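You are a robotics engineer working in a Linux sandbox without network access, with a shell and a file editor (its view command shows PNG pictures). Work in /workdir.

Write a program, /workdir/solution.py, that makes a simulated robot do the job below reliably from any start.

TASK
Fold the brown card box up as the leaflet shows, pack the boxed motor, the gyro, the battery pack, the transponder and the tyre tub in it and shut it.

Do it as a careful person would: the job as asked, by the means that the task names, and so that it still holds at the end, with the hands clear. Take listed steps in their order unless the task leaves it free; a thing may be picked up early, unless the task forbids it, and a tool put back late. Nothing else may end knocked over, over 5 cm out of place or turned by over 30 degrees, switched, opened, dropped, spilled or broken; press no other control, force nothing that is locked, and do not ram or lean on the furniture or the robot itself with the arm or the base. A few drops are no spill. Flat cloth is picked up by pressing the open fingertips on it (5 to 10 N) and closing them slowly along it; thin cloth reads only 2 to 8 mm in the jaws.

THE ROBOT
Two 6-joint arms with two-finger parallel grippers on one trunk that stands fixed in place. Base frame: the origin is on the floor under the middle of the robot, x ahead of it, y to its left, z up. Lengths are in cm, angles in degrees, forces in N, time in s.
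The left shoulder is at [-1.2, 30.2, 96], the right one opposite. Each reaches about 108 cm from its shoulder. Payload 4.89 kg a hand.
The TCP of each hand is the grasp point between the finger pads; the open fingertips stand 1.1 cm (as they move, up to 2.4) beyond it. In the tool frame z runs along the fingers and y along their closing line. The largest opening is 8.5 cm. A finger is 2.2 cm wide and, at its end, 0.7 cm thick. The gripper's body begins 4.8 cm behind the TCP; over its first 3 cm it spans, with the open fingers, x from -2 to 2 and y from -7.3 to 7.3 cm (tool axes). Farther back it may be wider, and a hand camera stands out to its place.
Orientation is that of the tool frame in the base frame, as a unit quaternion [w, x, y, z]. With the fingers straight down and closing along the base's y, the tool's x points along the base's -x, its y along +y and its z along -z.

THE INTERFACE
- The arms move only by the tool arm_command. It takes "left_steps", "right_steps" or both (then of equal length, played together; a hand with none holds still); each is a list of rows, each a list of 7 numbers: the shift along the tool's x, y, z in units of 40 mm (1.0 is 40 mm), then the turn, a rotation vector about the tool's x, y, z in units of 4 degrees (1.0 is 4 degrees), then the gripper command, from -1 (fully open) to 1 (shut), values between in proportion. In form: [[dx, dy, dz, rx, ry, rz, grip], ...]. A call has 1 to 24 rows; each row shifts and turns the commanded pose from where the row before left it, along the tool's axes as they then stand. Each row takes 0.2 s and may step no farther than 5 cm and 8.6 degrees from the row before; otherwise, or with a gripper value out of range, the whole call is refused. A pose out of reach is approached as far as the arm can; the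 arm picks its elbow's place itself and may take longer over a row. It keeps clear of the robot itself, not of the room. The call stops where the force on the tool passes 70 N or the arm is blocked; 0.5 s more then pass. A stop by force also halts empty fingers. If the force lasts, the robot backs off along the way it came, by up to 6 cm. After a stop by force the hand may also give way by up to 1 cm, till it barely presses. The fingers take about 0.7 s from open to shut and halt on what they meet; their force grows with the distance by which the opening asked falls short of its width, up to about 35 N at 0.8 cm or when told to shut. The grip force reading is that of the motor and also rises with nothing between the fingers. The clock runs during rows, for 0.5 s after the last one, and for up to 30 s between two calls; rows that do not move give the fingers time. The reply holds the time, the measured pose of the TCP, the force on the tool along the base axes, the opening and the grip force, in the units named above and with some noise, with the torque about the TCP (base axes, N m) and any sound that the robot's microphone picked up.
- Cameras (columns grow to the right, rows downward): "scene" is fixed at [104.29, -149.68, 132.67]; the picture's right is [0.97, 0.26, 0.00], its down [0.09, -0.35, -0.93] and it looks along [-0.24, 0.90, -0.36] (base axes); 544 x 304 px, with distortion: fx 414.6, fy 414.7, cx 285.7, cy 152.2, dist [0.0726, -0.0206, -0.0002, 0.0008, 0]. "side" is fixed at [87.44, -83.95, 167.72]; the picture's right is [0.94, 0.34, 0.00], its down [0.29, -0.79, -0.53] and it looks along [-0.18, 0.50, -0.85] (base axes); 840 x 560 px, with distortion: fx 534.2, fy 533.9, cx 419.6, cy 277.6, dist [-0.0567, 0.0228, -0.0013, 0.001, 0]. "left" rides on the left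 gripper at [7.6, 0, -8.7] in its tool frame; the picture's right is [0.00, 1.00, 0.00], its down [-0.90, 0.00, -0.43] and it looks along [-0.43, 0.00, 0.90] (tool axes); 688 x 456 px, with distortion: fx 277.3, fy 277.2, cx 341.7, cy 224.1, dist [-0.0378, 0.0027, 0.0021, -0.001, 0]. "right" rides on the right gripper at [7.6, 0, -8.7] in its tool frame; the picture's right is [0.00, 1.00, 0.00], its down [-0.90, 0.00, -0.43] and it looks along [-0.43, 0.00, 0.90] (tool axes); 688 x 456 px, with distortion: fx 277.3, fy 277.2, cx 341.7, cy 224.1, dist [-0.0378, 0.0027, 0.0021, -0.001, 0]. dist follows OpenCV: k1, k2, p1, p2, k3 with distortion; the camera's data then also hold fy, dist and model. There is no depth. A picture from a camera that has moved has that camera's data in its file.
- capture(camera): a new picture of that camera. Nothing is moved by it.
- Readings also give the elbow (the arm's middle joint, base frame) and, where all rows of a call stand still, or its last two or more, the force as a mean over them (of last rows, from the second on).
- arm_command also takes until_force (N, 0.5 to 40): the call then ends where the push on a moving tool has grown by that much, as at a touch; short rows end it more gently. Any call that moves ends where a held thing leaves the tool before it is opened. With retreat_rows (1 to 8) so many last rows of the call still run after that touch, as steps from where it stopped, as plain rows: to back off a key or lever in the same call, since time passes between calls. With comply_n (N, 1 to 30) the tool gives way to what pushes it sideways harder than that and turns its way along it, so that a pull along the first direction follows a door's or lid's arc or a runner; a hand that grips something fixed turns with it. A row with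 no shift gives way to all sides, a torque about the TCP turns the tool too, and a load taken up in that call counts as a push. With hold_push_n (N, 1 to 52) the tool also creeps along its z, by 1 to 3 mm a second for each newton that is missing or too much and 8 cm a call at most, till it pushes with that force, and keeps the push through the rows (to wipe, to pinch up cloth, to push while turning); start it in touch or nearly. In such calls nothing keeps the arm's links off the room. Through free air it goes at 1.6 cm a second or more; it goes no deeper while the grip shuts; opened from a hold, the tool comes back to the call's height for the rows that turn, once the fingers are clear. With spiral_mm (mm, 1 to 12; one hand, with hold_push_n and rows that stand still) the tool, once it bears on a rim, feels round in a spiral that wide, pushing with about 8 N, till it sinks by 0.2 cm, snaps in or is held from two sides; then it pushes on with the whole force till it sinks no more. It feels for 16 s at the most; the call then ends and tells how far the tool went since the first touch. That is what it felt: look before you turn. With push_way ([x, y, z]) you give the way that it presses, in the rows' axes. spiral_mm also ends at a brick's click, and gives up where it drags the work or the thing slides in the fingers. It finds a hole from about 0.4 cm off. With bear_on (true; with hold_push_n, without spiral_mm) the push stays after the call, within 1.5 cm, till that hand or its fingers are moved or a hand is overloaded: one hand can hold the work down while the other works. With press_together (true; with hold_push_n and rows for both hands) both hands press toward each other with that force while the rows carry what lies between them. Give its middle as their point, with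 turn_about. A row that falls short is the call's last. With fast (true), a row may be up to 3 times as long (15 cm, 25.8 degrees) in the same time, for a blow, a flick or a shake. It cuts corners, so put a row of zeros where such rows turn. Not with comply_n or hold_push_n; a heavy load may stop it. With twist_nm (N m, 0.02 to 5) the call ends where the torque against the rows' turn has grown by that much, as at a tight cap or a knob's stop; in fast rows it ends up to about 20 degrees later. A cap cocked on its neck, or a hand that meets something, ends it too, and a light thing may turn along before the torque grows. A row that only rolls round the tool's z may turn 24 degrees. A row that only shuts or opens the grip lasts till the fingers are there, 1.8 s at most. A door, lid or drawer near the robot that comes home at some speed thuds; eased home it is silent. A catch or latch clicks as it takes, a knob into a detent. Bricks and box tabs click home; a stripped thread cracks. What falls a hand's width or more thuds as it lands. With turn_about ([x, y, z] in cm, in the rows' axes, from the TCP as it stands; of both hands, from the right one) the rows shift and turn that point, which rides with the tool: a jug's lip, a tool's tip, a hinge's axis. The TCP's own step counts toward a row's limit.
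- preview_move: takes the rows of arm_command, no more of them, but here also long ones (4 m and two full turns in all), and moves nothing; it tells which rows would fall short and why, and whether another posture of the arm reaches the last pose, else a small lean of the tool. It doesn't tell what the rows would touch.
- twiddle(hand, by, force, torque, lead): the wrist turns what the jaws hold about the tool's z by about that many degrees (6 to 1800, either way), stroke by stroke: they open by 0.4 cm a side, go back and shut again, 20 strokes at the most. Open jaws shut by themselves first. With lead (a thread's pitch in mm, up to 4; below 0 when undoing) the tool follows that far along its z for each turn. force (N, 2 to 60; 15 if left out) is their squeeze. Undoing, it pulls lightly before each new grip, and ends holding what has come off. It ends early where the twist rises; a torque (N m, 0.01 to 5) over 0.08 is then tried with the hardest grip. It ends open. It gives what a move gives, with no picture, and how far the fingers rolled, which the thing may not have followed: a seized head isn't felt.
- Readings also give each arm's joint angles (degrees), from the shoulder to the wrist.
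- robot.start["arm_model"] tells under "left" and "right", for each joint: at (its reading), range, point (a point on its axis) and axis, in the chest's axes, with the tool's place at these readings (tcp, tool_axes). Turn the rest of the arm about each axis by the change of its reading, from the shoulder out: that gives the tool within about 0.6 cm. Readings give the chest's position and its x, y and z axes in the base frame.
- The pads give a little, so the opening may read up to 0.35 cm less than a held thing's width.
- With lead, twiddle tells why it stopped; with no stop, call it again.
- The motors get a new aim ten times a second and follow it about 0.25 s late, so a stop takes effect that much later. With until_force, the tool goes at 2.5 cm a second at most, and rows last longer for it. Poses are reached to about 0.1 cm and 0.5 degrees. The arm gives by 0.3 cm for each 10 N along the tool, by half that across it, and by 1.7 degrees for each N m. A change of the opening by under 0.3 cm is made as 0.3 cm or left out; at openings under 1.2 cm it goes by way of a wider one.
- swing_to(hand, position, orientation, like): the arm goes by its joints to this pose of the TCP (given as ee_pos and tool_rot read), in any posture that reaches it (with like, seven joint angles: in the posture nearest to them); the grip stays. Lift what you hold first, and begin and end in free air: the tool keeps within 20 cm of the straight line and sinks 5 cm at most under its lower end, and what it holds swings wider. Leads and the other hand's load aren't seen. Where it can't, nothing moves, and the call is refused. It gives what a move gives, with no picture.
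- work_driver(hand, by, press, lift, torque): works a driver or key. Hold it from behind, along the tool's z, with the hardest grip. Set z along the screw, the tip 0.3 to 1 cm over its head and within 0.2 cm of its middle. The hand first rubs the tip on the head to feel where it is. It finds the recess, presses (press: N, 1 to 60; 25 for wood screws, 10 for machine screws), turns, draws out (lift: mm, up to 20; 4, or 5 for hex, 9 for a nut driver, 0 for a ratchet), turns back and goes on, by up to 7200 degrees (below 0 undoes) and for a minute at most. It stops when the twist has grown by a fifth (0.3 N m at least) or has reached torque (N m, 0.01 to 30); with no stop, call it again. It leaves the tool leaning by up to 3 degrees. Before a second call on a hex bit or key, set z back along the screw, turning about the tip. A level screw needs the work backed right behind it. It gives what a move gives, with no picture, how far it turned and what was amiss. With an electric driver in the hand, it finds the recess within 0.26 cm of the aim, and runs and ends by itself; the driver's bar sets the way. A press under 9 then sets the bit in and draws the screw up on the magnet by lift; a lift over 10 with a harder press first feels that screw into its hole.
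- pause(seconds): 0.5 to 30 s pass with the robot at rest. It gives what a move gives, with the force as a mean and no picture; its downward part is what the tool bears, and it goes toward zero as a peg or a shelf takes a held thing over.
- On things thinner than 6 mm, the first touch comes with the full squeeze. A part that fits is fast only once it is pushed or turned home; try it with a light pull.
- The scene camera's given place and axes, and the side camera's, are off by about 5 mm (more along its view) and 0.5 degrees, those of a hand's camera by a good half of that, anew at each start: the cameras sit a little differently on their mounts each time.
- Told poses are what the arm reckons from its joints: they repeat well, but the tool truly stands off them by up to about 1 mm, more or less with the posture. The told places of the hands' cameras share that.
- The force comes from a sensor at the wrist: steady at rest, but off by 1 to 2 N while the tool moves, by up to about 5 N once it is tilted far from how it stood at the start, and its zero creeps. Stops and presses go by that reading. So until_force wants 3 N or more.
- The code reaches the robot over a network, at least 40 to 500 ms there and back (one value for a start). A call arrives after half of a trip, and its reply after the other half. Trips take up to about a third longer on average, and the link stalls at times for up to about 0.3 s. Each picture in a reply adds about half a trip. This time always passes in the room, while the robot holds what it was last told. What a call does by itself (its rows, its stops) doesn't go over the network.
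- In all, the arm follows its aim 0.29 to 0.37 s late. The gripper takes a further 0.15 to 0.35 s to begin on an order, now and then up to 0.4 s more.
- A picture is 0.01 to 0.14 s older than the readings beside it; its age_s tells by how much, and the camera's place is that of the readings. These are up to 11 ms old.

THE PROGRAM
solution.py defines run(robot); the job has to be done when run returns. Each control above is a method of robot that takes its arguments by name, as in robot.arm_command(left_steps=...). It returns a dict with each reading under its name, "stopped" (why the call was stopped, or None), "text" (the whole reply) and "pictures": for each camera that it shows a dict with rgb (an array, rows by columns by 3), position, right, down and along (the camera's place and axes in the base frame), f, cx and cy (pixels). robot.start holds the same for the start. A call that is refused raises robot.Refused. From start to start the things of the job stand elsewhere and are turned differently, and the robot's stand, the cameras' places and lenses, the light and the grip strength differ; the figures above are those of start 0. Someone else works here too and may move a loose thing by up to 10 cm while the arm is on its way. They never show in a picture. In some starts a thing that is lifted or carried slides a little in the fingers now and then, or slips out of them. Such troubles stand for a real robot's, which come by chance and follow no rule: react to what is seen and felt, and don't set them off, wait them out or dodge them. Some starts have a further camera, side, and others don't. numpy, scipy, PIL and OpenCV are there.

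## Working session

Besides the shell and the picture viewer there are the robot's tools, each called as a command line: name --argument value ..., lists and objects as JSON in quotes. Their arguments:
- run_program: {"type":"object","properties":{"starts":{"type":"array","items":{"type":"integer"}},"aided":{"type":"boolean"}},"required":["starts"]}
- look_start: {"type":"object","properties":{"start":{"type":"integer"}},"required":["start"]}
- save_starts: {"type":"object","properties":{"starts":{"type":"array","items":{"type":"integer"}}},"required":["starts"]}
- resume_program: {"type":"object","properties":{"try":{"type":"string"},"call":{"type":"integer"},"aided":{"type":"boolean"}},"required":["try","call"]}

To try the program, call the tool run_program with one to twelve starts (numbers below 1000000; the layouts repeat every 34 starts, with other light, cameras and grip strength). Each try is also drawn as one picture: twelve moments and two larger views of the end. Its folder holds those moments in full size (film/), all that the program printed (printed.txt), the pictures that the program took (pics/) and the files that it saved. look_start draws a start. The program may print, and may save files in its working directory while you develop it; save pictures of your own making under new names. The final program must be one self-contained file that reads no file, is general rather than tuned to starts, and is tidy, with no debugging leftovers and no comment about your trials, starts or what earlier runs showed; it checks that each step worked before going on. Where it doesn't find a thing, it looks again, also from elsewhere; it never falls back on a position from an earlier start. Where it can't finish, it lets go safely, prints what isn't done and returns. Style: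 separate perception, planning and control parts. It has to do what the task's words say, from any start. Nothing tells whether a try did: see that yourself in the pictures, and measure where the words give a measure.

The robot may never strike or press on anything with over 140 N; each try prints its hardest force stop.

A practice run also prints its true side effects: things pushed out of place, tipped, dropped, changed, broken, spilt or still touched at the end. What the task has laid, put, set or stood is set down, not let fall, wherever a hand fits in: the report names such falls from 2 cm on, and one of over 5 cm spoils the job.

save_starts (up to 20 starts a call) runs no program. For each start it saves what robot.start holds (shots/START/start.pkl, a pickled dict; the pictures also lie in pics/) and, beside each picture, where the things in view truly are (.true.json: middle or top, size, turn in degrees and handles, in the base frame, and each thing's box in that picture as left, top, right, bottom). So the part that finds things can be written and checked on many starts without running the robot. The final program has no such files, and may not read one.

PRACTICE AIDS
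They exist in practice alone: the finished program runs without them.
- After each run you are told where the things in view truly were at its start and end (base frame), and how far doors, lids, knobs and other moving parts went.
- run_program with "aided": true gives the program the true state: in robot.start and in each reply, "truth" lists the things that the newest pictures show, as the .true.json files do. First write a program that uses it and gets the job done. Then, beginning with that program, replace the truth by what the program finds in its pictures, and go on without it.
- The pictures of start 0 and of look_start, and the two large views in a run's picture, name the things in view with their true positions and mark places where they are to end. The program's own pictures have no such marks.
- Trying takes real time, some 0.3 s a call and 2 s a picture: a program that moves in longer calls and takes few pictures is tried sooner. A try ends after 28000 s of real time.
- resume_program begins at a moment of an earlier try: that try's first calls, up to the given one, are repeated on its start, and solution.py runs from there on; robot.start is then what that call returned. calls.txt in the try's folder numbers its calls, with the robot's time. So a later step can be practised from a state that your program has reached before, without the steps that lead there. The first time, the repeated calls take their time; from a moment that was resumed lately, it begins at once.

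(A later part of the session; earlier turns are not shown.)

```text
truly, parts that move: brown card box lid flap turns from 90 (shut) to 0 (open) degrees: 0 at the start, 0 to 94.1 on the way, 83.4 at the end; brown card box right lid wing turns from 90 (shut) to 0 (open) degrees: 0 at the start, 0 to 167.6 on the way, 96.2 at the end; brown card box lid turns from 90 (shut) to 0 (open) degrees: 0 at the start, -0.6 to 94.8 on the way, 94.8 at the end; brown card box left back ear turns from 90 (shut) to 0 (open) degrees: 0 at the start, -36.1 to 164.3 on the way, 89.5 at the end; brown card box left lid wing turns from 90 (shut) to 0 (open) degrees: 0 at the start, 0 to 165.6 on the way, 95.2 at the end; brown card box right back ear turns from 90 (shut) to 0 (open) degrees: 0 at the start, -37.9 to 165 on the way, 89.5 at the end; brown card box left side turns from 90 (shut) to 0 (open) degrees: 0 at the start, 0 to 146 on the way, 89.8 at the end; brown card box back wall turns from 90 (shut) to 0 (open) degrees: -0 at the start, -0.2 to 90.7 on the way, 87.7 at the end
[386] Mishap: the fingers met something beside the boxed motor.
[400] Mishap: the gyro is not in sight.
[454] Mishap: the gyro is not in sight.
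[524] Mishap: a pose was out of reach.
[557] The box is folded, packed and shut.

start 45: the program ran to its end; ended at 1947 s after 672 calls; force stops 1, the hardest at 70 N; side effects: none; picture: runs/070_start45/film.png
truly, at the start (base frame, cm): brown card box middle [72.3, 32.9, 74.1], turned 104.0 degrees; boxed motor middle [102.1, 21.6, 75.2], turned 38.0 degrees; brown card box inside top [72.2, 32.9, 74.3], turned 104.0 degrees; gyro middle [102.4, 51.8, 75.0], turned 118.0 degrees; battery pack middle [100.2, 41.8, 75.2], turned -46.0 degrees; transponder middle [34.1, 39.9, 75.0], turned -54.0 degrees; tyre tub middle [34.9, 23.9, 75.1], turned 136.0 degrees; brown card box right lid wing middle [50.5, 39.0, 74.1], turned to 0.0 degrees (shut 90.0, open 0.0); brown card box right back ear middle [59.7, 42.4, 74.1], turned to 0.0 degrees (shut 90.0, open 0.0); card box leaflet middle [70.0, 57.0, 88.5], turned 0.0 degrees; brown card box lid middle [53.5, 28.2, 74.1], turned to 0.0 degrees (shut 90.0, open 0.0); brown card box left lid wing middle [55.8, 17.4, 74.1], turned to 0.0 degrees (shut 90.0, open 0.0); brown card box lid flap middle [44.7, 26.1, 74.1], turned to 0.0 degrees (shut 90.0, open 0.0); brown card box back wall middle [62.6, 30.5, 74.1], turned to -0.0 degrees (shut 90.0, open 0.0); brown card box left back ear middle [65.6, 18.7, 74.1], turned to 0.0 degrees (shut 90.0, open 0.0); brown card box right side middle [69.4, 44.8, 74.1], turned to 0.0 degrees (shut 90.0, open 0.0)
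truly, at the end (base frame, cm): brown card box middle [67.6, 31.0, 74.1], turned 121.0 degrees; boxed motor middle [67.4, 35.6, 75.5], turned 31.0 degrees; brown card box inside top [67.5, 30.9, 74.3], turned 121.0 degrees; gyro middle [70.1, 31.1, 75.3], turned 32.0 degrees; battery pack middle [64.8, 28.6, 75.5], turned 32.0 degrees; transponder middle [62.4, 32.6, 75.3], turned -149.0 degrees; tyre tub middle [70.0, 25.5, 75.4], turned 137.0 degrees; brown card box lid middle [67.0, 30.6, 79.0], turned to 94.4 degrees (shut 90.0, open 0.0); brown card box wall top middle [73.7, 34.6, 79.3], turned to 89.8 degrees (shut 90.0, open 0.0); brown card box left lid wing middle [71.8, 23.0, 77.1], turned to 94.8 degrees (shut 90.0, open 0.0); brown card box left side middle [72.5, 22.7, 76.7], turned to 90.1 degrees (shut 90.0, open 0.0); brown card box left back ear middle [65.0, 21.5, 76.7], turned to 89.5 degrees (shut 90.0, open 0.0); brown card box left front ear middle [77.1, 28.8, 76.7], turned to 89.6 degrees (shut 90.0, open 0.0); brown card box lid flap middle [73.1, 34.2, 76.6], turned to 83.9 degrees (shut 90.0, open 0.0); brown card box inner wall middle [73.4, 34.4, 76.7], turned to 90.6 degrees (shut 90.0, open 0.0); brown card box back wall middle [61.1, 27.2, 76.7], turned to 87.7 degrees (shut 90.0, open 0.0)
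truly, parts that move: brown card box right lid wing turns from 90 (shut) to 0 (open) degrees: 0 at the start, 0 to 142.5 on the way, 95.2 at the end; brown card box right back ear turns from 90 (shut) to 0 (open) degrees: 0 at the start, -33 to 163.1 on the way, 89.5 at the end; brown card box lid turns from 90 (shut) to 0 (open) degrees: 0 at the start, -0.6 to 94.4 on the way, 94.4 at the end; brown card box left lid wing turns from 90 (shut) to 0 (open) degrees: 0 at the start, -0.5 to 140.2 on the way, 94.8 at the end; brown card box lid flap turns from 90 (shut) to 0 (open) degrees: 0 at the start, 0 to 93.3 on the way, 83.9 at the end; brown card box back wall turns from 90 (shut) to 0 (open) degrees: -0 at the start, -0.2 to 90.6 on the way, 87.7 at the end; brown card box left back ear turns from 90 (shut) to 0 (open) degrees: 0 at the start, -40.8 to 164.6 on the way, 89.5 at the end; brown card box right side turns from 90 (shut) to 0 (open) degrees: 0 at the start, 0 to 129.7 on the way, 90.3 at the end
[103] Mishap: the edge slipped off the finger.
[111] Mishap: the card has not stayed as it should on trying to fold the right side up.
[303] Mishap: the edge slipped off the finger.
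[314] Mishap: the card has not stayed as it should on trying to fold the left wing up.
[360] Mishap: the edge slipped off the finger.
[370] Mishap: the card has not stayed as it should on trying to fold the right wing up.
[415] Mishap: the edge slipped off the finger.
[425] Mishap: the card has not stayed as it should on trying to fold the flap up.
[460] Mishap: the box is not seen after it was slid.
[625] Mishap: stopped in row 3 (left hand): the force on the tool passed its limit at 70 N (the readings are from after the stop); the commanded pose is now the measured one.
[639] Mishap: the card has not stayed as it should on trying to shut the box.
[672] The box is folded, packed and shut.
```

```bash
cd /workdir; wc -l src/*; cat dev/mk.sh dev/lg.sh dev/rs.sh; cat dev/w.py; ls runs | tail -15
```

```text
   118 src/a_geometry.py
   176 src/b_box.py
   219 src/c_arm.py
   458 src/d_perception.py
   282 src/e_strokes.py
   266 src/f_planning.py
   282 src/f_planning_places.py
   317 src/g_control.py
   347 src/h_job.py
  2465 total
#!/bin/bash
cd /workdir; python - "$@" <<'P'
import sys,glob
open('solution.py','w').write('\n\n'.join(open(f).read() for f in sorted(glob.glob('src/*.py'))+sys.argv[1:]))
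P
#!/bin/bash
# dev/lg.sh run [from] [to]
awk -v a=${2:-0} -v b=${3:-99999} '{n=substr($1,2)+0; if (substr($1,1,1)!="[" || (n>=a && n<=b)) print}' /workdir/runs/$1/log.txt | grep -v "find_part\|press -> .* True" | sed 's/ cpu[0-2]$//; s/stopped in //; s/the commanded pose.*{/{/; s/array//g; s/'"'"'//g' | cut -c1-${W:-230}
#!/bin/bash
cd /workdir/dev; python res.py "$@" && ./mk.sh dev/w.py dev/_res.py $EXTRA
import json as _json, time as _time, traceback as _tb
np.set_printoptions(precision=2, suppress=True, linewidth=200)
_L=open('log.txt','a'); _S={'calls':0,'truth':{},'job':None,'clock':0}
def log(*a): _L.write(f"[{_S['calls']} {_S['clock']:.0f}s] "+' '.join(map(str,a))+'\n'); _L.flush()
_print=print
def print(*a): _print(f"[{_S['calls']}]",*a); log('PRINT',*a)
def _angles(): return {t['name'].replace('brown card box ',''):round(t['now']) for t in _S.get('now',[]) if 'now' in t}
def _boxerr(box):
    b=_S['truth'].get('brown card box')
    if not b or box is None: return ''
    return f"boxerr {carry(np.linalg.inv(box.place),b['centre'])[:2]} {wrapped(b['yaw']-bearing(box.place[:3,0])):.1f}"
def _rel(job,p):
    M=np.linalg.inv(job.room.table)@p; return f"({M[0,3]:.1f},{M[1,3]:.1f},{bearing(M[:3,0]):.0f})"
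def _wrap(owner,name,before=None,after=None):
    f=getattr(owner,name) if not isinstance(owner,dict) else owner[name]
    def g(*a,**k):
        if before: log(name,before(*a,**k))
        t=_time.process_time()
        try: r=f(*a,**k)
        except Trouble as e: log(name,'TROUBLE',e); raise
        if after: log(name,'->',after(r,*a,**k),f'cpu{_time.process_time()-t:.0f}')
        return r
    if isinstance(owner,dict): owner[name]=g
    else: setattr(owner,name,g)
def _parterr(part,place):
    t=_S['truth'].get(part.name)
    return f"{part.name} err {np.array(t['centre'][:2])-place[:2,3]} {wrapped(t['yaw']-bearing(place[:3,0]),180):.0f}" if t else part.name
_G=globals()
_wrap(Job,'survey',None,lambda r,j,*a,**k:_boxerr(j.box)+' at '+_rel(j,j.box.place)+' '+'; '.join(_parterr(p,q) for p,q in j.loose.items()))
_wrap(Job,'check_place',None,lambda r,j,h,*a,**k:h+' '+_boxerr(j.box))
_wrap(Job,'check_fold',None,lambda r,j,*a,**k:_boxerr(j.box))
_wrap(Job,'slide',lambda j,s,*a:s.hand+' from '+_rel(j,j.box.place),lambda r,j,s,*a:_rel(j,j.box.place)+_boxerr(j.box))
_wrap(Job,'settle_in',None,lambda r,j:_boxerr(j.box))
_wrap(Job,'take_up',lambda j,s:'======== '+s.title,lambda r,j,s:f"{r.hand} rolled {r.rolled} hold {r.hold.place[:3,3]} lean {np.degrees(np.arccos(min(1,-r.hold.place[2,2]))):.0f}")
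_wrap(Job,'carry_out',lambda j,t,*a,**k:f"======== {t.part.name} {t.hand} lean {np.degrees(np.arccos(min(1,-t.grasp.place[2,2]))):.0f} h{t.height} {_rel(j,t.start)} > {_rel(j,t.goal)} {k}",lambda r,j,t,*a,**k:_parterr(t.part,t.goal))
_wrap(_G,'fold_state',None,lambda r,p,room,box,name,*a,**k:f"{ {k:round(v) for k,v in r.items()} } n{len(p)} truth { {k:v for k,v in _angles().items() if v} }")
_wrap(Hands,'pinch_home',None,lambda r,*a:r)
_wrap(_G,'plan_place',None,lambda r,room,box,steps,*a:f"{len(steps)} steps "+(_rel(_S['job'],r[0]) if r else 'none'))
_wrap(_G,'calibrate',None,lambda r,p,room,box,mo:f"n{len(p)} {r[1]} "+_boxerr(r[0])+str({c:(M[:3,3],turn_between(np.eye(4),M)) for c,M in mo.items()}))
_wrap(_G,'find_part',None,lambda r,pics,room,box,part:(pics[-1].camera if pics else 'no')+' '+(_parterr(part,r) if r is not None else part.name+' none'))
_wrap(Hands,'lift_edge',None,lambda r,s,h,c,place,*a:f"felt {(np.linalg.inv(place)@r)[:2,3]}")
_wrap(Arms,'press',None,lambda r,s,h,way,force,unl,*a,**k:f"{h} {r} want {force} got {-np.dot(s.force(h)-unl,way):.1f}")
_wrap(Arms,'grip',None,lambda r,s,h,w,*a,**k:f"{h} {w:.1f} got {s.width(h)}")
_cf=Job.check_fold
def _cf2(s,step,o):
    try: _cf(s,step,o)
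    finally:
        if step is SHUTTING:
            un=[]
            for k in range(1):
                for p in s.view(carry(s.box.place,(0,0,4)),30,unlike=un): un.append(s.arms.place(p.camera))
            log('extra views',_angles())
Job.check_fold=_cf2
_init=Job.__init__
def _ji(s,robot): _S['job']=s; _init(s,robot)
Job.__init__=_ji
_run=run
def _spy(robot):
    for nm in('arm_command','capture'):
        def f(_o=getattr(robot,nm),_n=nm,**k):
            r=_o(**k); _S['calls']+=1; _S['clock']=r.get('clock',_S['clock'])
            if _n=='capture':
                _S['now']=r.get('truth') or []
                for t in _S['now']: _S['truth'][t['name']]=t
                open('truth.jsonl','a').write(_json.dumps([_S['calls'],_S['now']])+'\n')
            else:
                fs={h:np.round(r[h+'_force'],0) for h in HANDS if k.get(h+'_steps')}
                if r['stopped']: log('STOP',r['stopped'][:150],fs)
                elif any(np.linalg.norm(v)>45 for v in fs.values()): log('FORCE',fs)
                for l in r['text'].split('\n'):
                    if not re.match(r'(left|right)[_ ](ee_pos|tool_rot|mean|force|torque|width|grasp|joint|elbow)|chest|clock|hardest|stops so|truth',l) and len(l)>3 and not r['stopped']: log('TXT',l[:170],*([r[h+'_joint angles'] for h in HANDS] if 'short' in l else []))
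            return r
        setattr(robot,nm,f)
def run(robot):
    _spy(robot)
    try: _run(robot)
    except Exception: log(_tb.format_exc()); raise
    log('END cpu',_time.process_time())
_wrap(Hands,'feel_level',None,lambda r,*a:f"{r}"[:6])
_wrap(Job,'draw_near',lambda j,p:f"======== {p.name} {_rel(j,j.loose[p])}",lambda r,j,p:f"{r} {_rel(j,j.place_of(p))} "+_parterr(p,j.place_of(p)))
068_start6
068_start7
069_start10
070_start14
070_start16
070_start17
070_start19
070_start21
070_start22
070_start23
070_start24
070_start25
070_start27
070_start29
070_start45
```

```bash
cd /workdir; cat src/h_job.py
```

```text
# ======================================================================================
# The job
# ======================================================================================

TRIES = 6
WIDE_VIEWS = [(25, 22), (72, 22)]
CLOSE_VIEWS = [(86, 32), (14, 32), (86, 12), (14, 12), (50, 14)]


class Job:
    """Keeps what is known of the box and the parts, and takes the steps one by one."""

    def __init__(self, robot):
        self.arms = Arms(robot)
        self.first_pictures = [Picture(camera, shot) for camera, shot in robot.start["pictures"].items() if camera != "side"]
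        self.hands = Hands(self.arms, find_room(self.first_pictures))
        self.mounts, self.warmths = {}, {}
        self.box, self.loose, self.tidied, self.confirmations = None, {}, set(), 0
        self.steps = [*FOLDING, *CLOSING]

    @property
    def room(self):
        return self.hands.room

    def loose_blocks(self, without=None):
        return [part.block(place) for part, place in self.loose.items() if part != without]

    def about(self, without=None):
        """The blocks that the box and the parts take up."""
        return self.loose_blocks(without) + (self.box.blocks() + self.box.load_blocks(without) if self.box else [])

    def unpacked(self):
        return [part for part in PARTS if not self.box or part not in self.box.load]

    def place_of(self, part):
        return self.box.place @ self.box.load[part] if part in self.box.load else self.loose.get(part)

    def book(self, part, place, overhang=0.4):
        """Notes that the part is at this place: packed if it lies well inside the folded box, or else loose."""
        inside = np.linalg.inv(self.box.place) @ place
        self.box.load.pop(part, None)
        self.loose.pop(part, None)
        if self.box.is_locked and stowage_room(part, inside) > -overhang:
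            self.box.load[part] = shifted(inside, (CARD - inside[2, 3]) * Z)
        else:
            self.loose[part] = shifted(place, (self.room.top - place[2, 3]) * Z)

    def left_undone(self):
        return ([step.title for step in self.steps if step in FOLDING] + [f"pack the {part.name}" for part in self.unpacked()]
                + [step.title for step in self.steps if step in CLOSING])

    def do_all(self):
        self.persist(self.settle_in)
        while self.steps[0] in FOLDING:
            self.persist(self.fold)
        self.persist(lambda: self.make_room(self.steps))
        for _ in range(5 * len(PARTS)):
            if not self.persist(self.pack_next):
                break
        if self.unpacked():
            raise Trouble("the parts do not go into the box")
        while self.steps:
            self.persist(self.fold)

    def persist(self, action):
        """Does the action; after a mishap, draws back, looks the table over and tries again."""
        self.confirmations = 0
        for attempt in range(TRIES):
            try:
                if attempt or self.box is None:
                    self.survey()
                return action()
            except (Trouble, ValueError) as trouble:
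                print(f"Mishap: {trouble}.")
                self.hands.withdraw()
        raise Trouble(f"no success in {TRIES} tries")

    # ---- looking -----------------------------------------------------------------------

    def look(self, camera):
        return Picture(camera, self.arms.look(camera), self.mounts.get(camera, np.eye(4)), self.warmths.get(camera))

    def view(self, target, distance, **options):
        """A list with a picture of the target from about this distance; empty if no camera gets there."""
        blocks = self.about() + [block(self.room.table, (0, 0, 0), (Room.LENGTH, Room.DEPTH, 3))]
        hand = self.hands.go_to_view(target, distance, blocks, **options)
        return [self.look(hand)] if hand else []

    def view_box(self, distance=40.0, **options):
        dots = self.box.dots()
        return self.view((dots.min(0) + dots.max(0)) / 2, distance, **options)

    def survey(self):
        """Looks the table over for the leaflet, the box and the loose parts, and looks closer while one is missing."""
        table = self.room.table
        pictures = [picture for spot in WIDE_VIEWS for picture in self.view(carry(table, (*spot, 0)), 52, wide=table[:3, 0])]
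        if self.box is None:
            self.hands.room = find_room(self.first_pictures + pictures)
        elif pictures:
            self.room.leaflet = find_leaflet(pictures, table)
        last, box, sought = self.box, None, list(PARTS) if self.unpacked() else []
        for spot in [*CLOSE_VIEWS, None]:
            box = box or find_box(pictures, self.room, self.box)
            if box and self.box is None:
                box, _ = calibrate([picture for picture in self.first_pictures if picture.camera in HANDS] + pictures,
                                   self.room, box, self.mounts)
            if box:
                self.box = box
                sought = [part for part in sought if not self.sight(part, pictures, 1.0)]
            missing = [part.name for part in self.unpacked() if part in sought] if box else ["box"]
            if not missing:
                self.confirmations = self.confirmations + 1 if last and gap(last.place, box.place)[0] < 0.8 else 0
                return self.inspect() if self.box.load and self.steps[0] is RAISING else None
            if spot:
                pictures += self.view(carry(table, (*spot, 0)), 36)
        raise Trouble("cannot find the " + " and the ".join(missing))

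    def inspect(self):
        """Takes a closer look at the open box and at what lies in it."""
        pictures = self.view(carry(self.box.place, 4 * Y), 30.0)
        self.box = track_box(pictures, self.room, self.box) or self.box
        for part in list(self.box.load):
            self.sight(part, pictures)

    def sight(self, part, pictures, tolerance=0.0):
        """Books the part where the pictures show it, unless that is within tolerance; returns whether they show it."""
        seen, known = find_part(pictures, self.room, self.box, part), self.place_of(part)
        if seen is not None and known is not None:
            seen = part.matched(seen, known)
        if seen is not None and (known is None or not is_near(seen, known, tolerance, 12 * tolerance)):
            self.book(part, seen)
        return seen is not None

    def locate(self, part, hand):
        """The part's place as this hand sees it, or else as it is seen from elsewhere."""
        if not (self.sight(part, [self.look(hand)])
                or self.sight(part, self.view(self.place_of(part)[:3, 3], 26.0, unlike=[self.arms.place(hand)]))):
            raise Trouble(f"the {part.name} is not in sight")
        return self.place_of(part)

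    def check_place(self, hand):
        """A glance from where the hand is; it is overruled once two surveys running have found the box in its place."""
        if self.confirmations < 2 and has_moved(self.look(hand), self.room, self.box, self.loose_blocks()):
            raise Trouble("the box is not where it was")

    def check_fold(self, step, outcomes):
        """Sees where the box stands now, and that the panel rests where it should; with more looks if in doubt."""
        self.box, pictures, stands = self.box.folded(step.result), [], []
        middle = (self.box.dots().mean(0) + carry(self.box.motions()[step.panel], PANELS[step.panel].dots).mean(0)) / 2
        for looks, distance in enumerate((35.0, 30.0, 32.0)[:step.looks + 1], 1):
            for picture in self.view(middle, distance, wide=self.box.place[:3, 1], unlike=stands):
                pictures.append(picture)
                stands.append(self.arms.place(picture.camera))
            seen = self.box.folded(fold_state(pictures, self.room, self.box, step.panel, outcomes))
            box = track_box(pictures, self.room, seen) or find_box(pictures, self.room, seen) or find_box(
                pictures, self.room, self.box)
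            if box:
                self.box = self.box.at(box.place)
                seen = self.box.folded(fold_state(pictures, self.room, self.box, step.panel, outcomes))
                if step.is_done(seen.folds) and looks >= step.looks:
                    self.box = seen
                    return
        self.box = seen
        raise Trouble(f"the card has not stayed as it should on trying to {step.title}" if box else "the box is not in sight")

    # ---- making room -------------------------------------------------------------------

    def settle_in(self):
        """Brings the blank to where it can be folded, and has each camera see it from two sides to learn its error."""
        self.make_room(self.steps)
        pictures = []
        for hand in HANDS:
            pictures += self.view_box(38.0, hands=[hand])
            pictures += self.view_box(27.0, hands=[hand], unlike=[self.arms.place(hand)])
        self.box, seen = calibrate(pictures, self.room, self.box, self.mounts)
        if not seen:
            raise Trouble("the box is not where it was")
        self.warmths = usual_warmths(pictures, self.room)

    def make_room(self, steps):
        """Slides the box to where the steps can be done, or as many as possible, and takes the parts out of the way."""
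        plans = (plan_place(self.room, self.box, steps[:count]) for count in sorted({len(steps), max(1, len(steps) - 1), 1})[::-1])
        goal, taken = next(filter(None, plans), (None, None))
        if goal is None:
            raise Trouble(f"no place on the table leaves room to {steps[0].title}")
        for _ in range(6):
            if is_near(self.box.place, goal, 1.0, 2.5):
                break
            route = plan_route(self.room, self.box, goal)
            slide = plan_slide(self.room, self.box, route)
            if slide is None:
                raise Trouble("no hand can slide the box")
            self.clear_away(joined(taken, slide.balls), card_balls(self.box, route))
            self.slide(slide)
        self.clear_away(taken, card_balls(self.box, [self.box.place]))

    def in_the_way(self, part, taken):
        return room_around(self.loose[part][:3, 3], taken)[0] < 0.3

    def clear_away(self, work, card):
        """Parks the parts that lie where the hands will work, or that the card would come up to."""
        for part, place in list(self.loose.items()):
            now, nearest = (room_around(place[:3, 3], (card[0][:count], card[1]))[0] for count in (1, None))
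            if self.in_the_way(part, work) or nearest < min(now - 0.7, 1.0):
                goals = self.parking_places(part, place[:3, 3], joined(work, card))
                if not self.move_part(plan_transfers(self.room, part, place, goals, self.about(part), rough=True)):
                    raise Trouble(f"the {part.name} cannot be taken out of the way")

    def parking_places(self, part, near, taken):
        return parking_places(self.room, self.loose[part], near, taken, [place for each, place in self.loose.items() if each != part])

    def slide(self, slide):
        hand, (_, *path, above) = slide.hand, slide.path
        self.hands.bring(hand, slide.path, self.about())
        self.check_place(hand)
        if self.box.is_locked:
            self.arms.follow(hand, path[:1], step=1.5)
            self.arms.grip(hand, 0.0)
            self.arms.follow(hand, [point.opened(0.0) for point in path], step=1.0, angle=3, wait=2)
            self.arms.grip(hand, above.width)
        else:
            self.hands.drag(hand, path, SLIDE_FORCE, step=1.5)
        self.arms.follow(hand, [above], step=2.5)
        self.box = self.box.at(shifted(self.box.place, (path[-1].place - path[0].place)[:3, 3]))
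        box = find_box(self.view_box(), self.room, self.box)
        if box is None:
            raise Trouble("the box is not seen after it was slid")
        self.box = box

    # ---- folding -----------------------------------------------------------------------

    def take_up(self, step):
        """Holds the card down, and brings the other hand to the start of the step's path."""
        team = plan_step(self.room, self.box, step)
        if team is None or any(self.in_the_way(part, team.balls) for part in self.loose):
            self.make_room(self.steps)
            team = plan_step(self.room, self.box, step)
        if team is None:
            raise Trouble(f"the hands have no room to {step.title}")
        holder, hold = other(team.hand), team.hold.moved(self.box.place)
        opening = placed(step.path[:2], self.box.place, team.rolled)
        self.hands.bring(holder, [hold.shifted(HOLD_APPROACH * Z), hold], self.about())
        self.check_place(holder)
        self.hands.take_hold(holder, hold, HOLD_FORCES[step.held])
        if not self.hands.try_travel(team.hand, opening[0], self.about()):
            raise Trouble(f"the {team.hand} arm has no free way")
        self.check_place(team.hand)
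        self.arms.follow(team.hand, opening, step=2.5, wait=2)
        self.arms.settle(team.hand)
        return team

    def fold(self):
        step = self.steps[0]
        raised = self.box.folds.get(step.panel, 0)
        work = step.again if step.again and raised > 35 else step
        team, place, outcomes = self.take_up(work), self.box.place, step.outcomes
        try:
            if work.crease and raised < 12:
                place = self.hands.lift_edge(team.hand, work.crease, place, team.rolled, work.press)
            stroke = placed(work.stroke if work.crease else work.stroke[2:], place, team.rolled)
            self.arms.follow(team.hand, stroke, step=work.pace, angle=3, wait=2)
            if work.pinch and self.hands.pinch_home(team.hand, placed(work.pinch, place, team.rolled)):
                outcomes = [step.result]
            if team.together:
                self.hands.work_together({hand: placed(path, place) for hand, path in team.together.items()})
        except Trouble as trouble:
            print(f"Mishap: {trouble}.")
            self.hands.withdraw()
        self.check_fold(step, outcomes)
        self.steps.pop(0)

    # ---- packing -----------------------------------------------------------------------

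    def move_part(self, transfers):
        """Does the first of the transfers for which the hand has a free way; returns whether there was one."""
        hitches = Counter()
        for transfer in transfers:
            if hitches[transfer.hand] < 3 and self.hands.reach(transfer.hand, transfer.approach() + transfer.carriage(), self.about()):
                self.carry_out(transfer)
                return True
            hitches[transfer.hand] += 1
        return False

    def carry_out(self, transfer):
        part, hand = transfer.part, transfer.hand
        transfer = corrected(self.room, transfer, self.locate(part, hand), self.about(part))
        if transfer is None:
            raise Trouble(f"the {part.name} does not lie as it seemed to")
        self.hands.bring(hand, transfer.approach() + transfer.carriage(), self.about())
        self.hands.transfer(transfer)
        self.book(part, transfer.goal)
        if part in self.box.load:
            self.check_place(hand)
        self.locate(part, hand)

    def packings(self, part, leeway):
        """Ways to put the part into the box, and then ways to bring it to where a hand can do that."""
        start, blocks = self.place_of(part), self.about(part)
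        slots = slot_places(self.room, self.box, part, leeway)
        yield from plan_transfers(self.room, part, start, slots, blocks)
        if part in self.loose:
            stops = self.parking_places(part, (start + self.box.place)[:3, 3] / 2, card_balls(self.box, [self.box.place]))
            yield from plan_fetchings(self.room, part, start, stops, slots, blocks)

    def draw_near(self, part):
        """Draws a part that the fingers cannot get round a little nearer; returns whether a hand could."""
        for _ in range(3):
            start = self.loose[part]
            hand, path = plan_drag(self.room, part, start, self.about(part)) or (None, None)
            if not hand or not self.hands.reach(hand, path, self.about()):
                return False
            if is_near(self.locate(part, hand), start, 0.4, 10.0):
                break
        self.hands.bring(hand, path, self.about())
        self.arms.follow(hand, path[:2], step=1.5)
        self.hands.drag(hand, path[2:-1], DRAG_FORCE, step=0.5)
        self.arms.follow(hand, path[-1:], step=1.5, wait=2)
        self.locate(part, hand)
        return True

    def pack_next(self):
        """Takes a part toward a slot in the box, the nearest first and the round one last; returns whether one was left."""
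        parts = sorted(self.loose, key=lambda part: (part.is_round, gap(self.loose[part], self.box.place)[0]))
        if not parts:
            return False
        for part in [part for part, place in self.box.load.items() if off_slot(part, place) > 1.1 and part not in self.tidied]:
            self.tidied.add(part)
            if self.move_part(self.packings(part, 0.8)):
                return True
        for part in parts:
            if any(self.move_part(self.packings(part, leeway)) for leeway in (0.8, np.inf)):
                return True
            self.book(part, self.loose[part], overhang=1.6)
            if part in self.box.load or self.draw_near(part):
                return True
        raise Trouble(f"no hand can take the {parts[0].name}")


def run(robot):
    job = Job(robot)
    try:
        job.do_all()
        print("The box is folded, packed and shut.")
    except Trouble as trouble:
        print(f"Stopped: {trouble}. Not done: {'; '.join(job.left_undone())}.")
    finally:
        job.hands.withdraw()
```

```bash
cd /workdir; cat src/g_control.py
```

```text
# ======================================================================================
# Control
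# ======================================================================================

MOST_ROWS = 24
HOLD_FORCES = {"floor": 30.0, "lid": 30.0, "top": 18.0}
SLIDE_FORCE, DRAG_FORCE = 15.0, 8.0
STIFFNESS = 23.0
NARROWEST_PART, LOCKED_WALL = 1.4, 1.15


class Arms:
    """Moves the arms along waypoints and keeps track of what they were told."""

    def __init__(self, robot):
        self.robot = robot
        self.readings, self.sounds = dict(robot.start), ""
        self.aim = {hand: Waypoint(self.place(hand), min(OPEN, self.width(hand))) for hand in HANDS}

    def place(self, hand):
        w, x, y, z = self.readings[f"{hand}_tool_rot"]
        return pose(self.readings[f"{hand}_ee_pos"], Rotation.from_quat([x, y, z, w]).as_matrix())

    def width(self, hand):
        return self.readings[f"{hand}_width"]

    def force(self, hand):
        return np.array(self.readings[f"{hand}_force"], float)

    def balls(self, hand):
        angles = self.readings[f"{hand}_joint angles"]
        return arm_balls(hand, np.array([[*angles[:2], *angles[3:]]], float), self.aim[hand].width)

    def call(self, control, **arguments):
        try:
            reply = control(**arguments)
        except self.robot.Refused as refusal:
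            raise Trouble(f"the robot refused: {refusal}") from refusal
        self.readings.update(reply)
        return reply

    def look(self, camera):
        return self.call(self.robot.capture, camera=camera)["pictures"][camera]

    @staticmethod
    def row(start, end):
        shift = start.place[:3, :3].T @ (end.place[:3, 3] - start.place[:3, 3]) / 4
        return [*map(float, shift), *map(float, turn_between(start.place, end.place) / 4),
                float(np.clip(1 - 2 * end.width / OPEN, -1, 1))]

    def move(self, paths, step=4.5, angle=8.0, wait=0, until=None):
        """The hands follow their paths in step, then wait so many rows; with until, returns whether they met something."""
        options = {"until_force": until} if until else {}
        paths = {hand: [*path, *path[-1:] * wait] for hand, path in paths.items()}
        while all(paths.values()):
            paths = dict(zip(paths, refined_together([[self.aim[hand], *path] for hand, path in paths.items()], step, angle)))
            rows = {f"{hand}_steps": [self.row(*leg) for leg in zip(path, path[1:MOST_ROWS + 1])] for hand, path in paths.items()}
            reply = self.call(self.robot.arm_command, **rows, **options)
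            self.sounds += " ".join(re.findall(r"heard: (.*)", reply["text"]))
            shortfalls = re.findall(r"short by ([\d.]+) cm and ([\d.]+) degrees", reply["text"])
            stopped, short = reply["stopped"] or "", any(float(by) > 0.4 or float(turned) > 3 for by, turned in shortfalls)
            last = min([len(*list(rows.values())[:1]), *map(int, re.findall(r"row (\d+)", stopped)[:1])])
            for hand, path in paths.items():
                self.aim[hand] = Waypoint(self.place(hand), path[last].width) if stopped or short else path[last]
            if stopped and len(paths) == 1:
                self.take_up_aim(other(*paths))
            if until and stopped and "left the tool" not in stopped:
                return True
            if short or (stopped and "left the tool" not in stopped):
                raise Trouble(stopped or "a pose was out of reach")
            paths = {hand: path[last + (not stopped):] for hand, path in paths.items()}
        return False

    def follow(self, hand, path, **options):
        return self.move({hand: path}, **options)

    def take_up_aim(self, hand):
        """A stop makes both hands forget their aims; this gives the bystander its aim and its push back."""
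        aim, self.aim[hand] = self.aim[hand], Waypoint(self.place(hand), self.aim[hand].width)
        if gap(aim.place, self.place(hand))[0] > 0.25:
            self.follow(hand, [aim], step=0.6, wait=1)

    def settle(self, hand):
        """In free air: takes out what the hand stands off its aim, and returns the force that it reads."""
        aim = self.aim[hand]
        self.aim[hand] = Waypoint(self.place(hand), aim.width)
        self.follow(hand, [aim], wait=2)
        return self.force(hand)

    def grip(self, hand, width, wait=3):
        self.follow(hand, [self.aim[hand].opened(width)], wait=wait)

    def press(self, hand, way, force, unloaded, most=1.8):
        """Moves the aim along way till the hand pushes with this force."""
        moved = 0.0
        for _ in range(5):
            missing = force + np.dot(self.force(hand) - unloaded, way)
            if abs(missing) < 0.08 * force + 1:
                return True
            further = min(missing / STIFFNESS, most - moved)
            moved += further
            self.follow(hand, [self.aim[hand].shifted(further * way)], step=0.15, wait=3)
        return False


class Hands:
    """Brings the hands to their work without touching anything on the way."""

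    def __init__(self, arms, room):
        self.arms, self.room = arms, room
        self.hold = None

    def try_travel(self, hand, goal, blocks):
        self.arms.aim[hand] = Waypoint(self.arms.place(hand), self.arms.aim[hand].width)
        path = plan_travel(self.room, hand, self.arms.aim[hand], goal, blocks, self.arms.balls(other(hand)))
        if path:
            self.arms.follow(hand, path, wait=2)
        return path is not None

    def make_way(self, hand, work, blocks):
        """Takes a hand that is not needed out of the space that the other will work in, if it can."""
        if self.hold and self.hold[0] == hand:
            self.let_go()
        return any(self.try_travel(hand, place, blocks) for place in rest_places(self.room, hand, self.arms.aim[hand], work))

    def reach(self, hand, path, blocks, keep_free=None):
        """Brings the hand to the start of a path, with the other arm out of the way; returns whether it could."""
        if self.hold and self.hold[0] == hand:
            self.let_go()
        work = balls_at(hand, refined(path, 2.5, 12))
        if keep_free:
            work = joined(work, keep_free)
        if ball_clearance(self.arms.balls(other(hand)), work).min() < ENOUGH_ROOM + ARM_GAP:
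            if not self.make_way(other(hand), work, blocks):
                return False
        if self.try_travel(hand, path[0], blocks):
            return True
        way = [self.arms.aim[hand], *(plan_travel(self.room, hand, self.arms.aim[hand], path[0], blocks) or [])]
        return (len(way) > 1 and self.make_way(other(hand), joined(work, balls_at(hand, way)), blocks)
                and self.try_travel(hand, path[0], blocks))

    def go_to_view(self, target, distance, blocks, hands=HANDS, wide=None, unlike=()):
        """Takes a camera to where it sees the target, from another side than the unlike views; returns its hand."""
        self.let_go()
        choices = []
        for hand in hands:
            bystander = self.arms.balls(other(hand))
            for cost, view in view_places(self.room, hand, self.arms.aim[hand], target, distance, blocks, wide, unlike)[:4]:
                choices.append((cost + (ball_clearance(bystander, sight_balls(view, target))[0] < ENOUGH_ROOM), hand, view))
        for _, hand, view in sorted(choices, key=lambda choice: choice[0]):
            if self.reach(hand, [view], blocks, sight_balls(view, target)):
                return hand
        return None

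    def bring(self, hand, path, blocks):
        if not self.reach(hand, path, blocks):
            raise Trouble(f"the {hand} arm has no free way")

    def bear_down(self, hand, point, force):
        """Comes down from above the point and presses on it."""
        self.arms.follow(hand, [point.shifted(0.8 * Z)], step=2.5, wait=2)
        unloaded = self.arms.settle(hand)
        self.arms.follow(hand, [point.shifted(-0.6 * force / STIFFNESS * Z)], step=0.4, wait=3)
        if not self.arms.press(hand, -Z, force, unloaded):
            raise Trouble(f"the {hand} hand meets nothing to press on")

    def drag(self, hand, path, force, step):
        """Presses on the path's first point, and keeps the pressure on to its end."""
        self.bear_down(hand, path[0], force)
        depth = (self.arms.aim[hand].place - path[0].place)[2, 3]
        self.arms.follow(hand, [point.shifted(depth * Z) for point in path], step=step, angle=6, wait=2)

    def take_hold(self, hand, point, force):
        self.hold = (hand, point)
        self.bear_down(hand, point, force)

    def let_go(self):
        if self.hold:
            (hand, point), self.hold = self.hold, None
            self.arms.follow(hand, [point.shifted(0.5 * Z)], step=0.5)
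            with suppress(Trouble):
                self.arms.follow(hand, [point.shifted(HOLD_APPROACH * Z)], step=2.5)

    def feel_level(self, hand, point, unloaded):
        """Comes down on the point; returns how much higher than that the hand finds a surface, or None."""
        for depth in (0.25, 0.45):
            self.arms.follow(hand, [point.shifted(-depth * Z)], step=0.3, wait=3)
            push = (self.arms.force(hand) - unloaded)[2]
            if push > 1.8:
                return (self.arms.place(hand) - point.place)[2, 3] + push / 80
        return None

    def lift_edge(self, hand, crease, place, rolled, press):
        """Feels for the flat panel's edge and lifts it; returns the box's place as the edge was felt."""
        def go(points, **options):
            self.arms.follow(hand, placed(points, place, rolled), **options)

        def pushed():
            return np.dot(self.arms.force(hand) - unloaded, outward)

        def press_on_edge():
            if not self.arms.press(hand, -outward, press, unloaded, most=1.0):
                raise Trouble("the finger does not meet the card's edge")

        outward, edge = place[:3, :3] @ crease.outward, crease.pad((crease.length, 0))
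        beside = edge.shifted(0.6 * crease.outward)
        go([beside.shifted(0.8 * Z)], step=1.0, wait=2)
        unloaded = self.arms.settle(hand)
        table = self.feel_level(hand, *placed([beside], place, rolled), unloaded)
        height = -0.2 if table is None else table - 0.08
        go([beside.shifted(height * Z)], step=0.3, wait=2)
        go([crease.pad((crease.length - 0.1, height))], step=0.15, wait=3)
        press_on_edge()
        if table is None:
            # Beyond the table's rim it may be the rim that stopped the finger, so it slides up over that.
            self.arms.follow(hand, [self.arms.aim[hand].shifted(0.3 * Z)], step=0.1, wait=3)
            press_on_edge()
        felt = np.dot((self.arms.aim[hand].place - edge.moved(place).place)[:3, 3], outward) + pushed() / STIFFNESS
        place = shifted(place, felt * outward)
        rise, leave = crease.lift(press / STIFFNESS)
        go(rise, step=0.3, wait=2)
        lifted = pushed() > 0.35 * press
        go(leave, step=1.0)
        if not lifted:
            raise Trouble("the edge slipped off the finger")
        return place

    def pinch_home(self, hand, path):
        """Pinches the rolled wall together, again if it sticks on the way; returns whether its tabs locked."""
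        for _ in range(3):
            self.arms.sounds = ""
            self.arms.follow(hand, path, step=0.5, angle=3, wait=2)
            thickness = self.arms.width(hand)
            self.arms.grip(hand, path[0].width)
            locked = "click" in self.arms.sounds or 2 * CARD < thickness < LOCKED_WALL
            if locked or not LOCKED_WALL < thickness < path[0].width - 0.5:
                break
        if not locked:
            self.arms.grip(hand, OPEN)
        self.arms.follow(hand, [self.arms.aim[hand].shifted(FREE_HEIGHT * Z)], step=2.5, wait=2)
        return locked

    def work_together(self, paths):
        """The holding hand leaves its hold, and both go on along their paths in step unless the card resists."""
        (holder, _), self.hold = self.hold, None
        self.arms.follow(holder, paths[holder][:1], step=0.5, wait=2)
        if self.arms.move(paths, step=0.35, angle=2, wait=2, until=16):
            raise Trouble("the card does not give way")

    def holds_part(self, hand):
        return self.arms.aim[hand].width == 0 and self.arms.width(hand) > NARROWEST_PART

    def take_part(self, transfer):
        hand, arms = transfer.hand, self.arms
        try:
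            if arms.follow(hand, transfer.approach(), step=1.0, wait=1, until=7):
                raise Trouble(f"the fingers met something beside the {transfer.part.name}")
            arms.grip(hand, 0.0, wait=4)
            if not self.holds_part(hand) or arms.width(hand) > transfer.grasp.width + 0.8:
                raise Trouble(f"the fingers did not close on the {transfer.part.name}")
        except Trouble:
            arms.grip(hand, transfer.approach()[0].width)
            arms.follow(hand, transfer.approach()[1::-1], step=1.5)
            raise

    def carry_part(self, hand, path):
        self.arms.follow(hand, [point.opened(0.0) for point in path], step=2.0, angle=6, wait=2)
        if not self.holds_part(hand):
            raise Trouble("the part slipped out of the fingers")

    def set_down(self, hand, point):
        """Lowers the part till it stands and lets go, unless it meets nothing, or something well above the point."""
        arms, point = self.arms, point.opened(0.0)
        stands = (arms.follow(hand, [point.shifted(0.9 * Z)], step=1.0, wait=2, until=6)
                  or arms.follow(hand, [point.shifted(-1.6 * Z)], step=0.15, wait=2, until=4))
        if not stands or (arms.place(hand) - point.place)[2, 3] > 1.4:
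            raise Trouble("the part cannot be set down in its place")
        arms.grip(hand, arms.width(hand) + 1.0)
        arms.follow(hand, [arms.aim[hand].shifted(HOLD_APPROACH * Z)], step=1.5, wait=2)

    def transfer(self, transfer):
        """Takes a part to the transfer's goal, or puts it back if it cannot be set down there."""
        hand, (start, *way, goal) = transfer.hand, transfer.carriage()
        self.take_part(transfer)
        try:
            self.carry_part(hand, way)
            self.set_down(hand, goal)
        except Trouble:
            if self.holds_part(hand):
                here = self.arms.aim[hand]
                self.carry_part(hand, [here.shifted((way[0].place - here.place)[2, 3] * Z), way[0]])
                self.set_down(hand, start)
            raise

    def withdraw(self):
        """Lets go of the card, and lifts both hands clear of the table as far as they can."""
        for hand in sorted(HANDS, key=lambda hand: bool(self.hold) and hand == self.hold[0]):
            with suppress(Trouble):
                if self.hold and hand == self.hold[0]:
                    self.let_go()
                else:
                    self.lift_clear(hand)

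    def lift_clear(self, hand):
        """Sets down and lets go of whatever is between the fingers, and lifts the hand."""
        if self.holds_part(hand):
            here = self.arms.aim[hand]
            self.arms.follow(hand, [here.shifted((self.room.top - here.place[2, 3]) * Z)], step=0.4, until=5)
        if self.arms.width(hand) > self.arms.aim[hand].width + 0.15:
            self.arms.grip(hand, min(OPEN, self.arms.width(hand) + 1.5))
        start = self.arms.aim[hand]
        rise = self.room.top + 1.5 * FREE_HEIGHT - start.place[2, 3]
        for by in (rise, rise / 2) if rise > 0 else ():
            path = [start.drawn_back(min(by, 2.0)), start.drawn_back(min(by, 2.0)).shifted(by * Z)]
            sweep = sweep_of(self.room, hand, path, slack=0.7)
            if sweep and sweep.room > min(0.0, self.room.clearance(self.arms.balls(hand))[0]):
                return self.arms.follow(hand, path, step=1.5)
```

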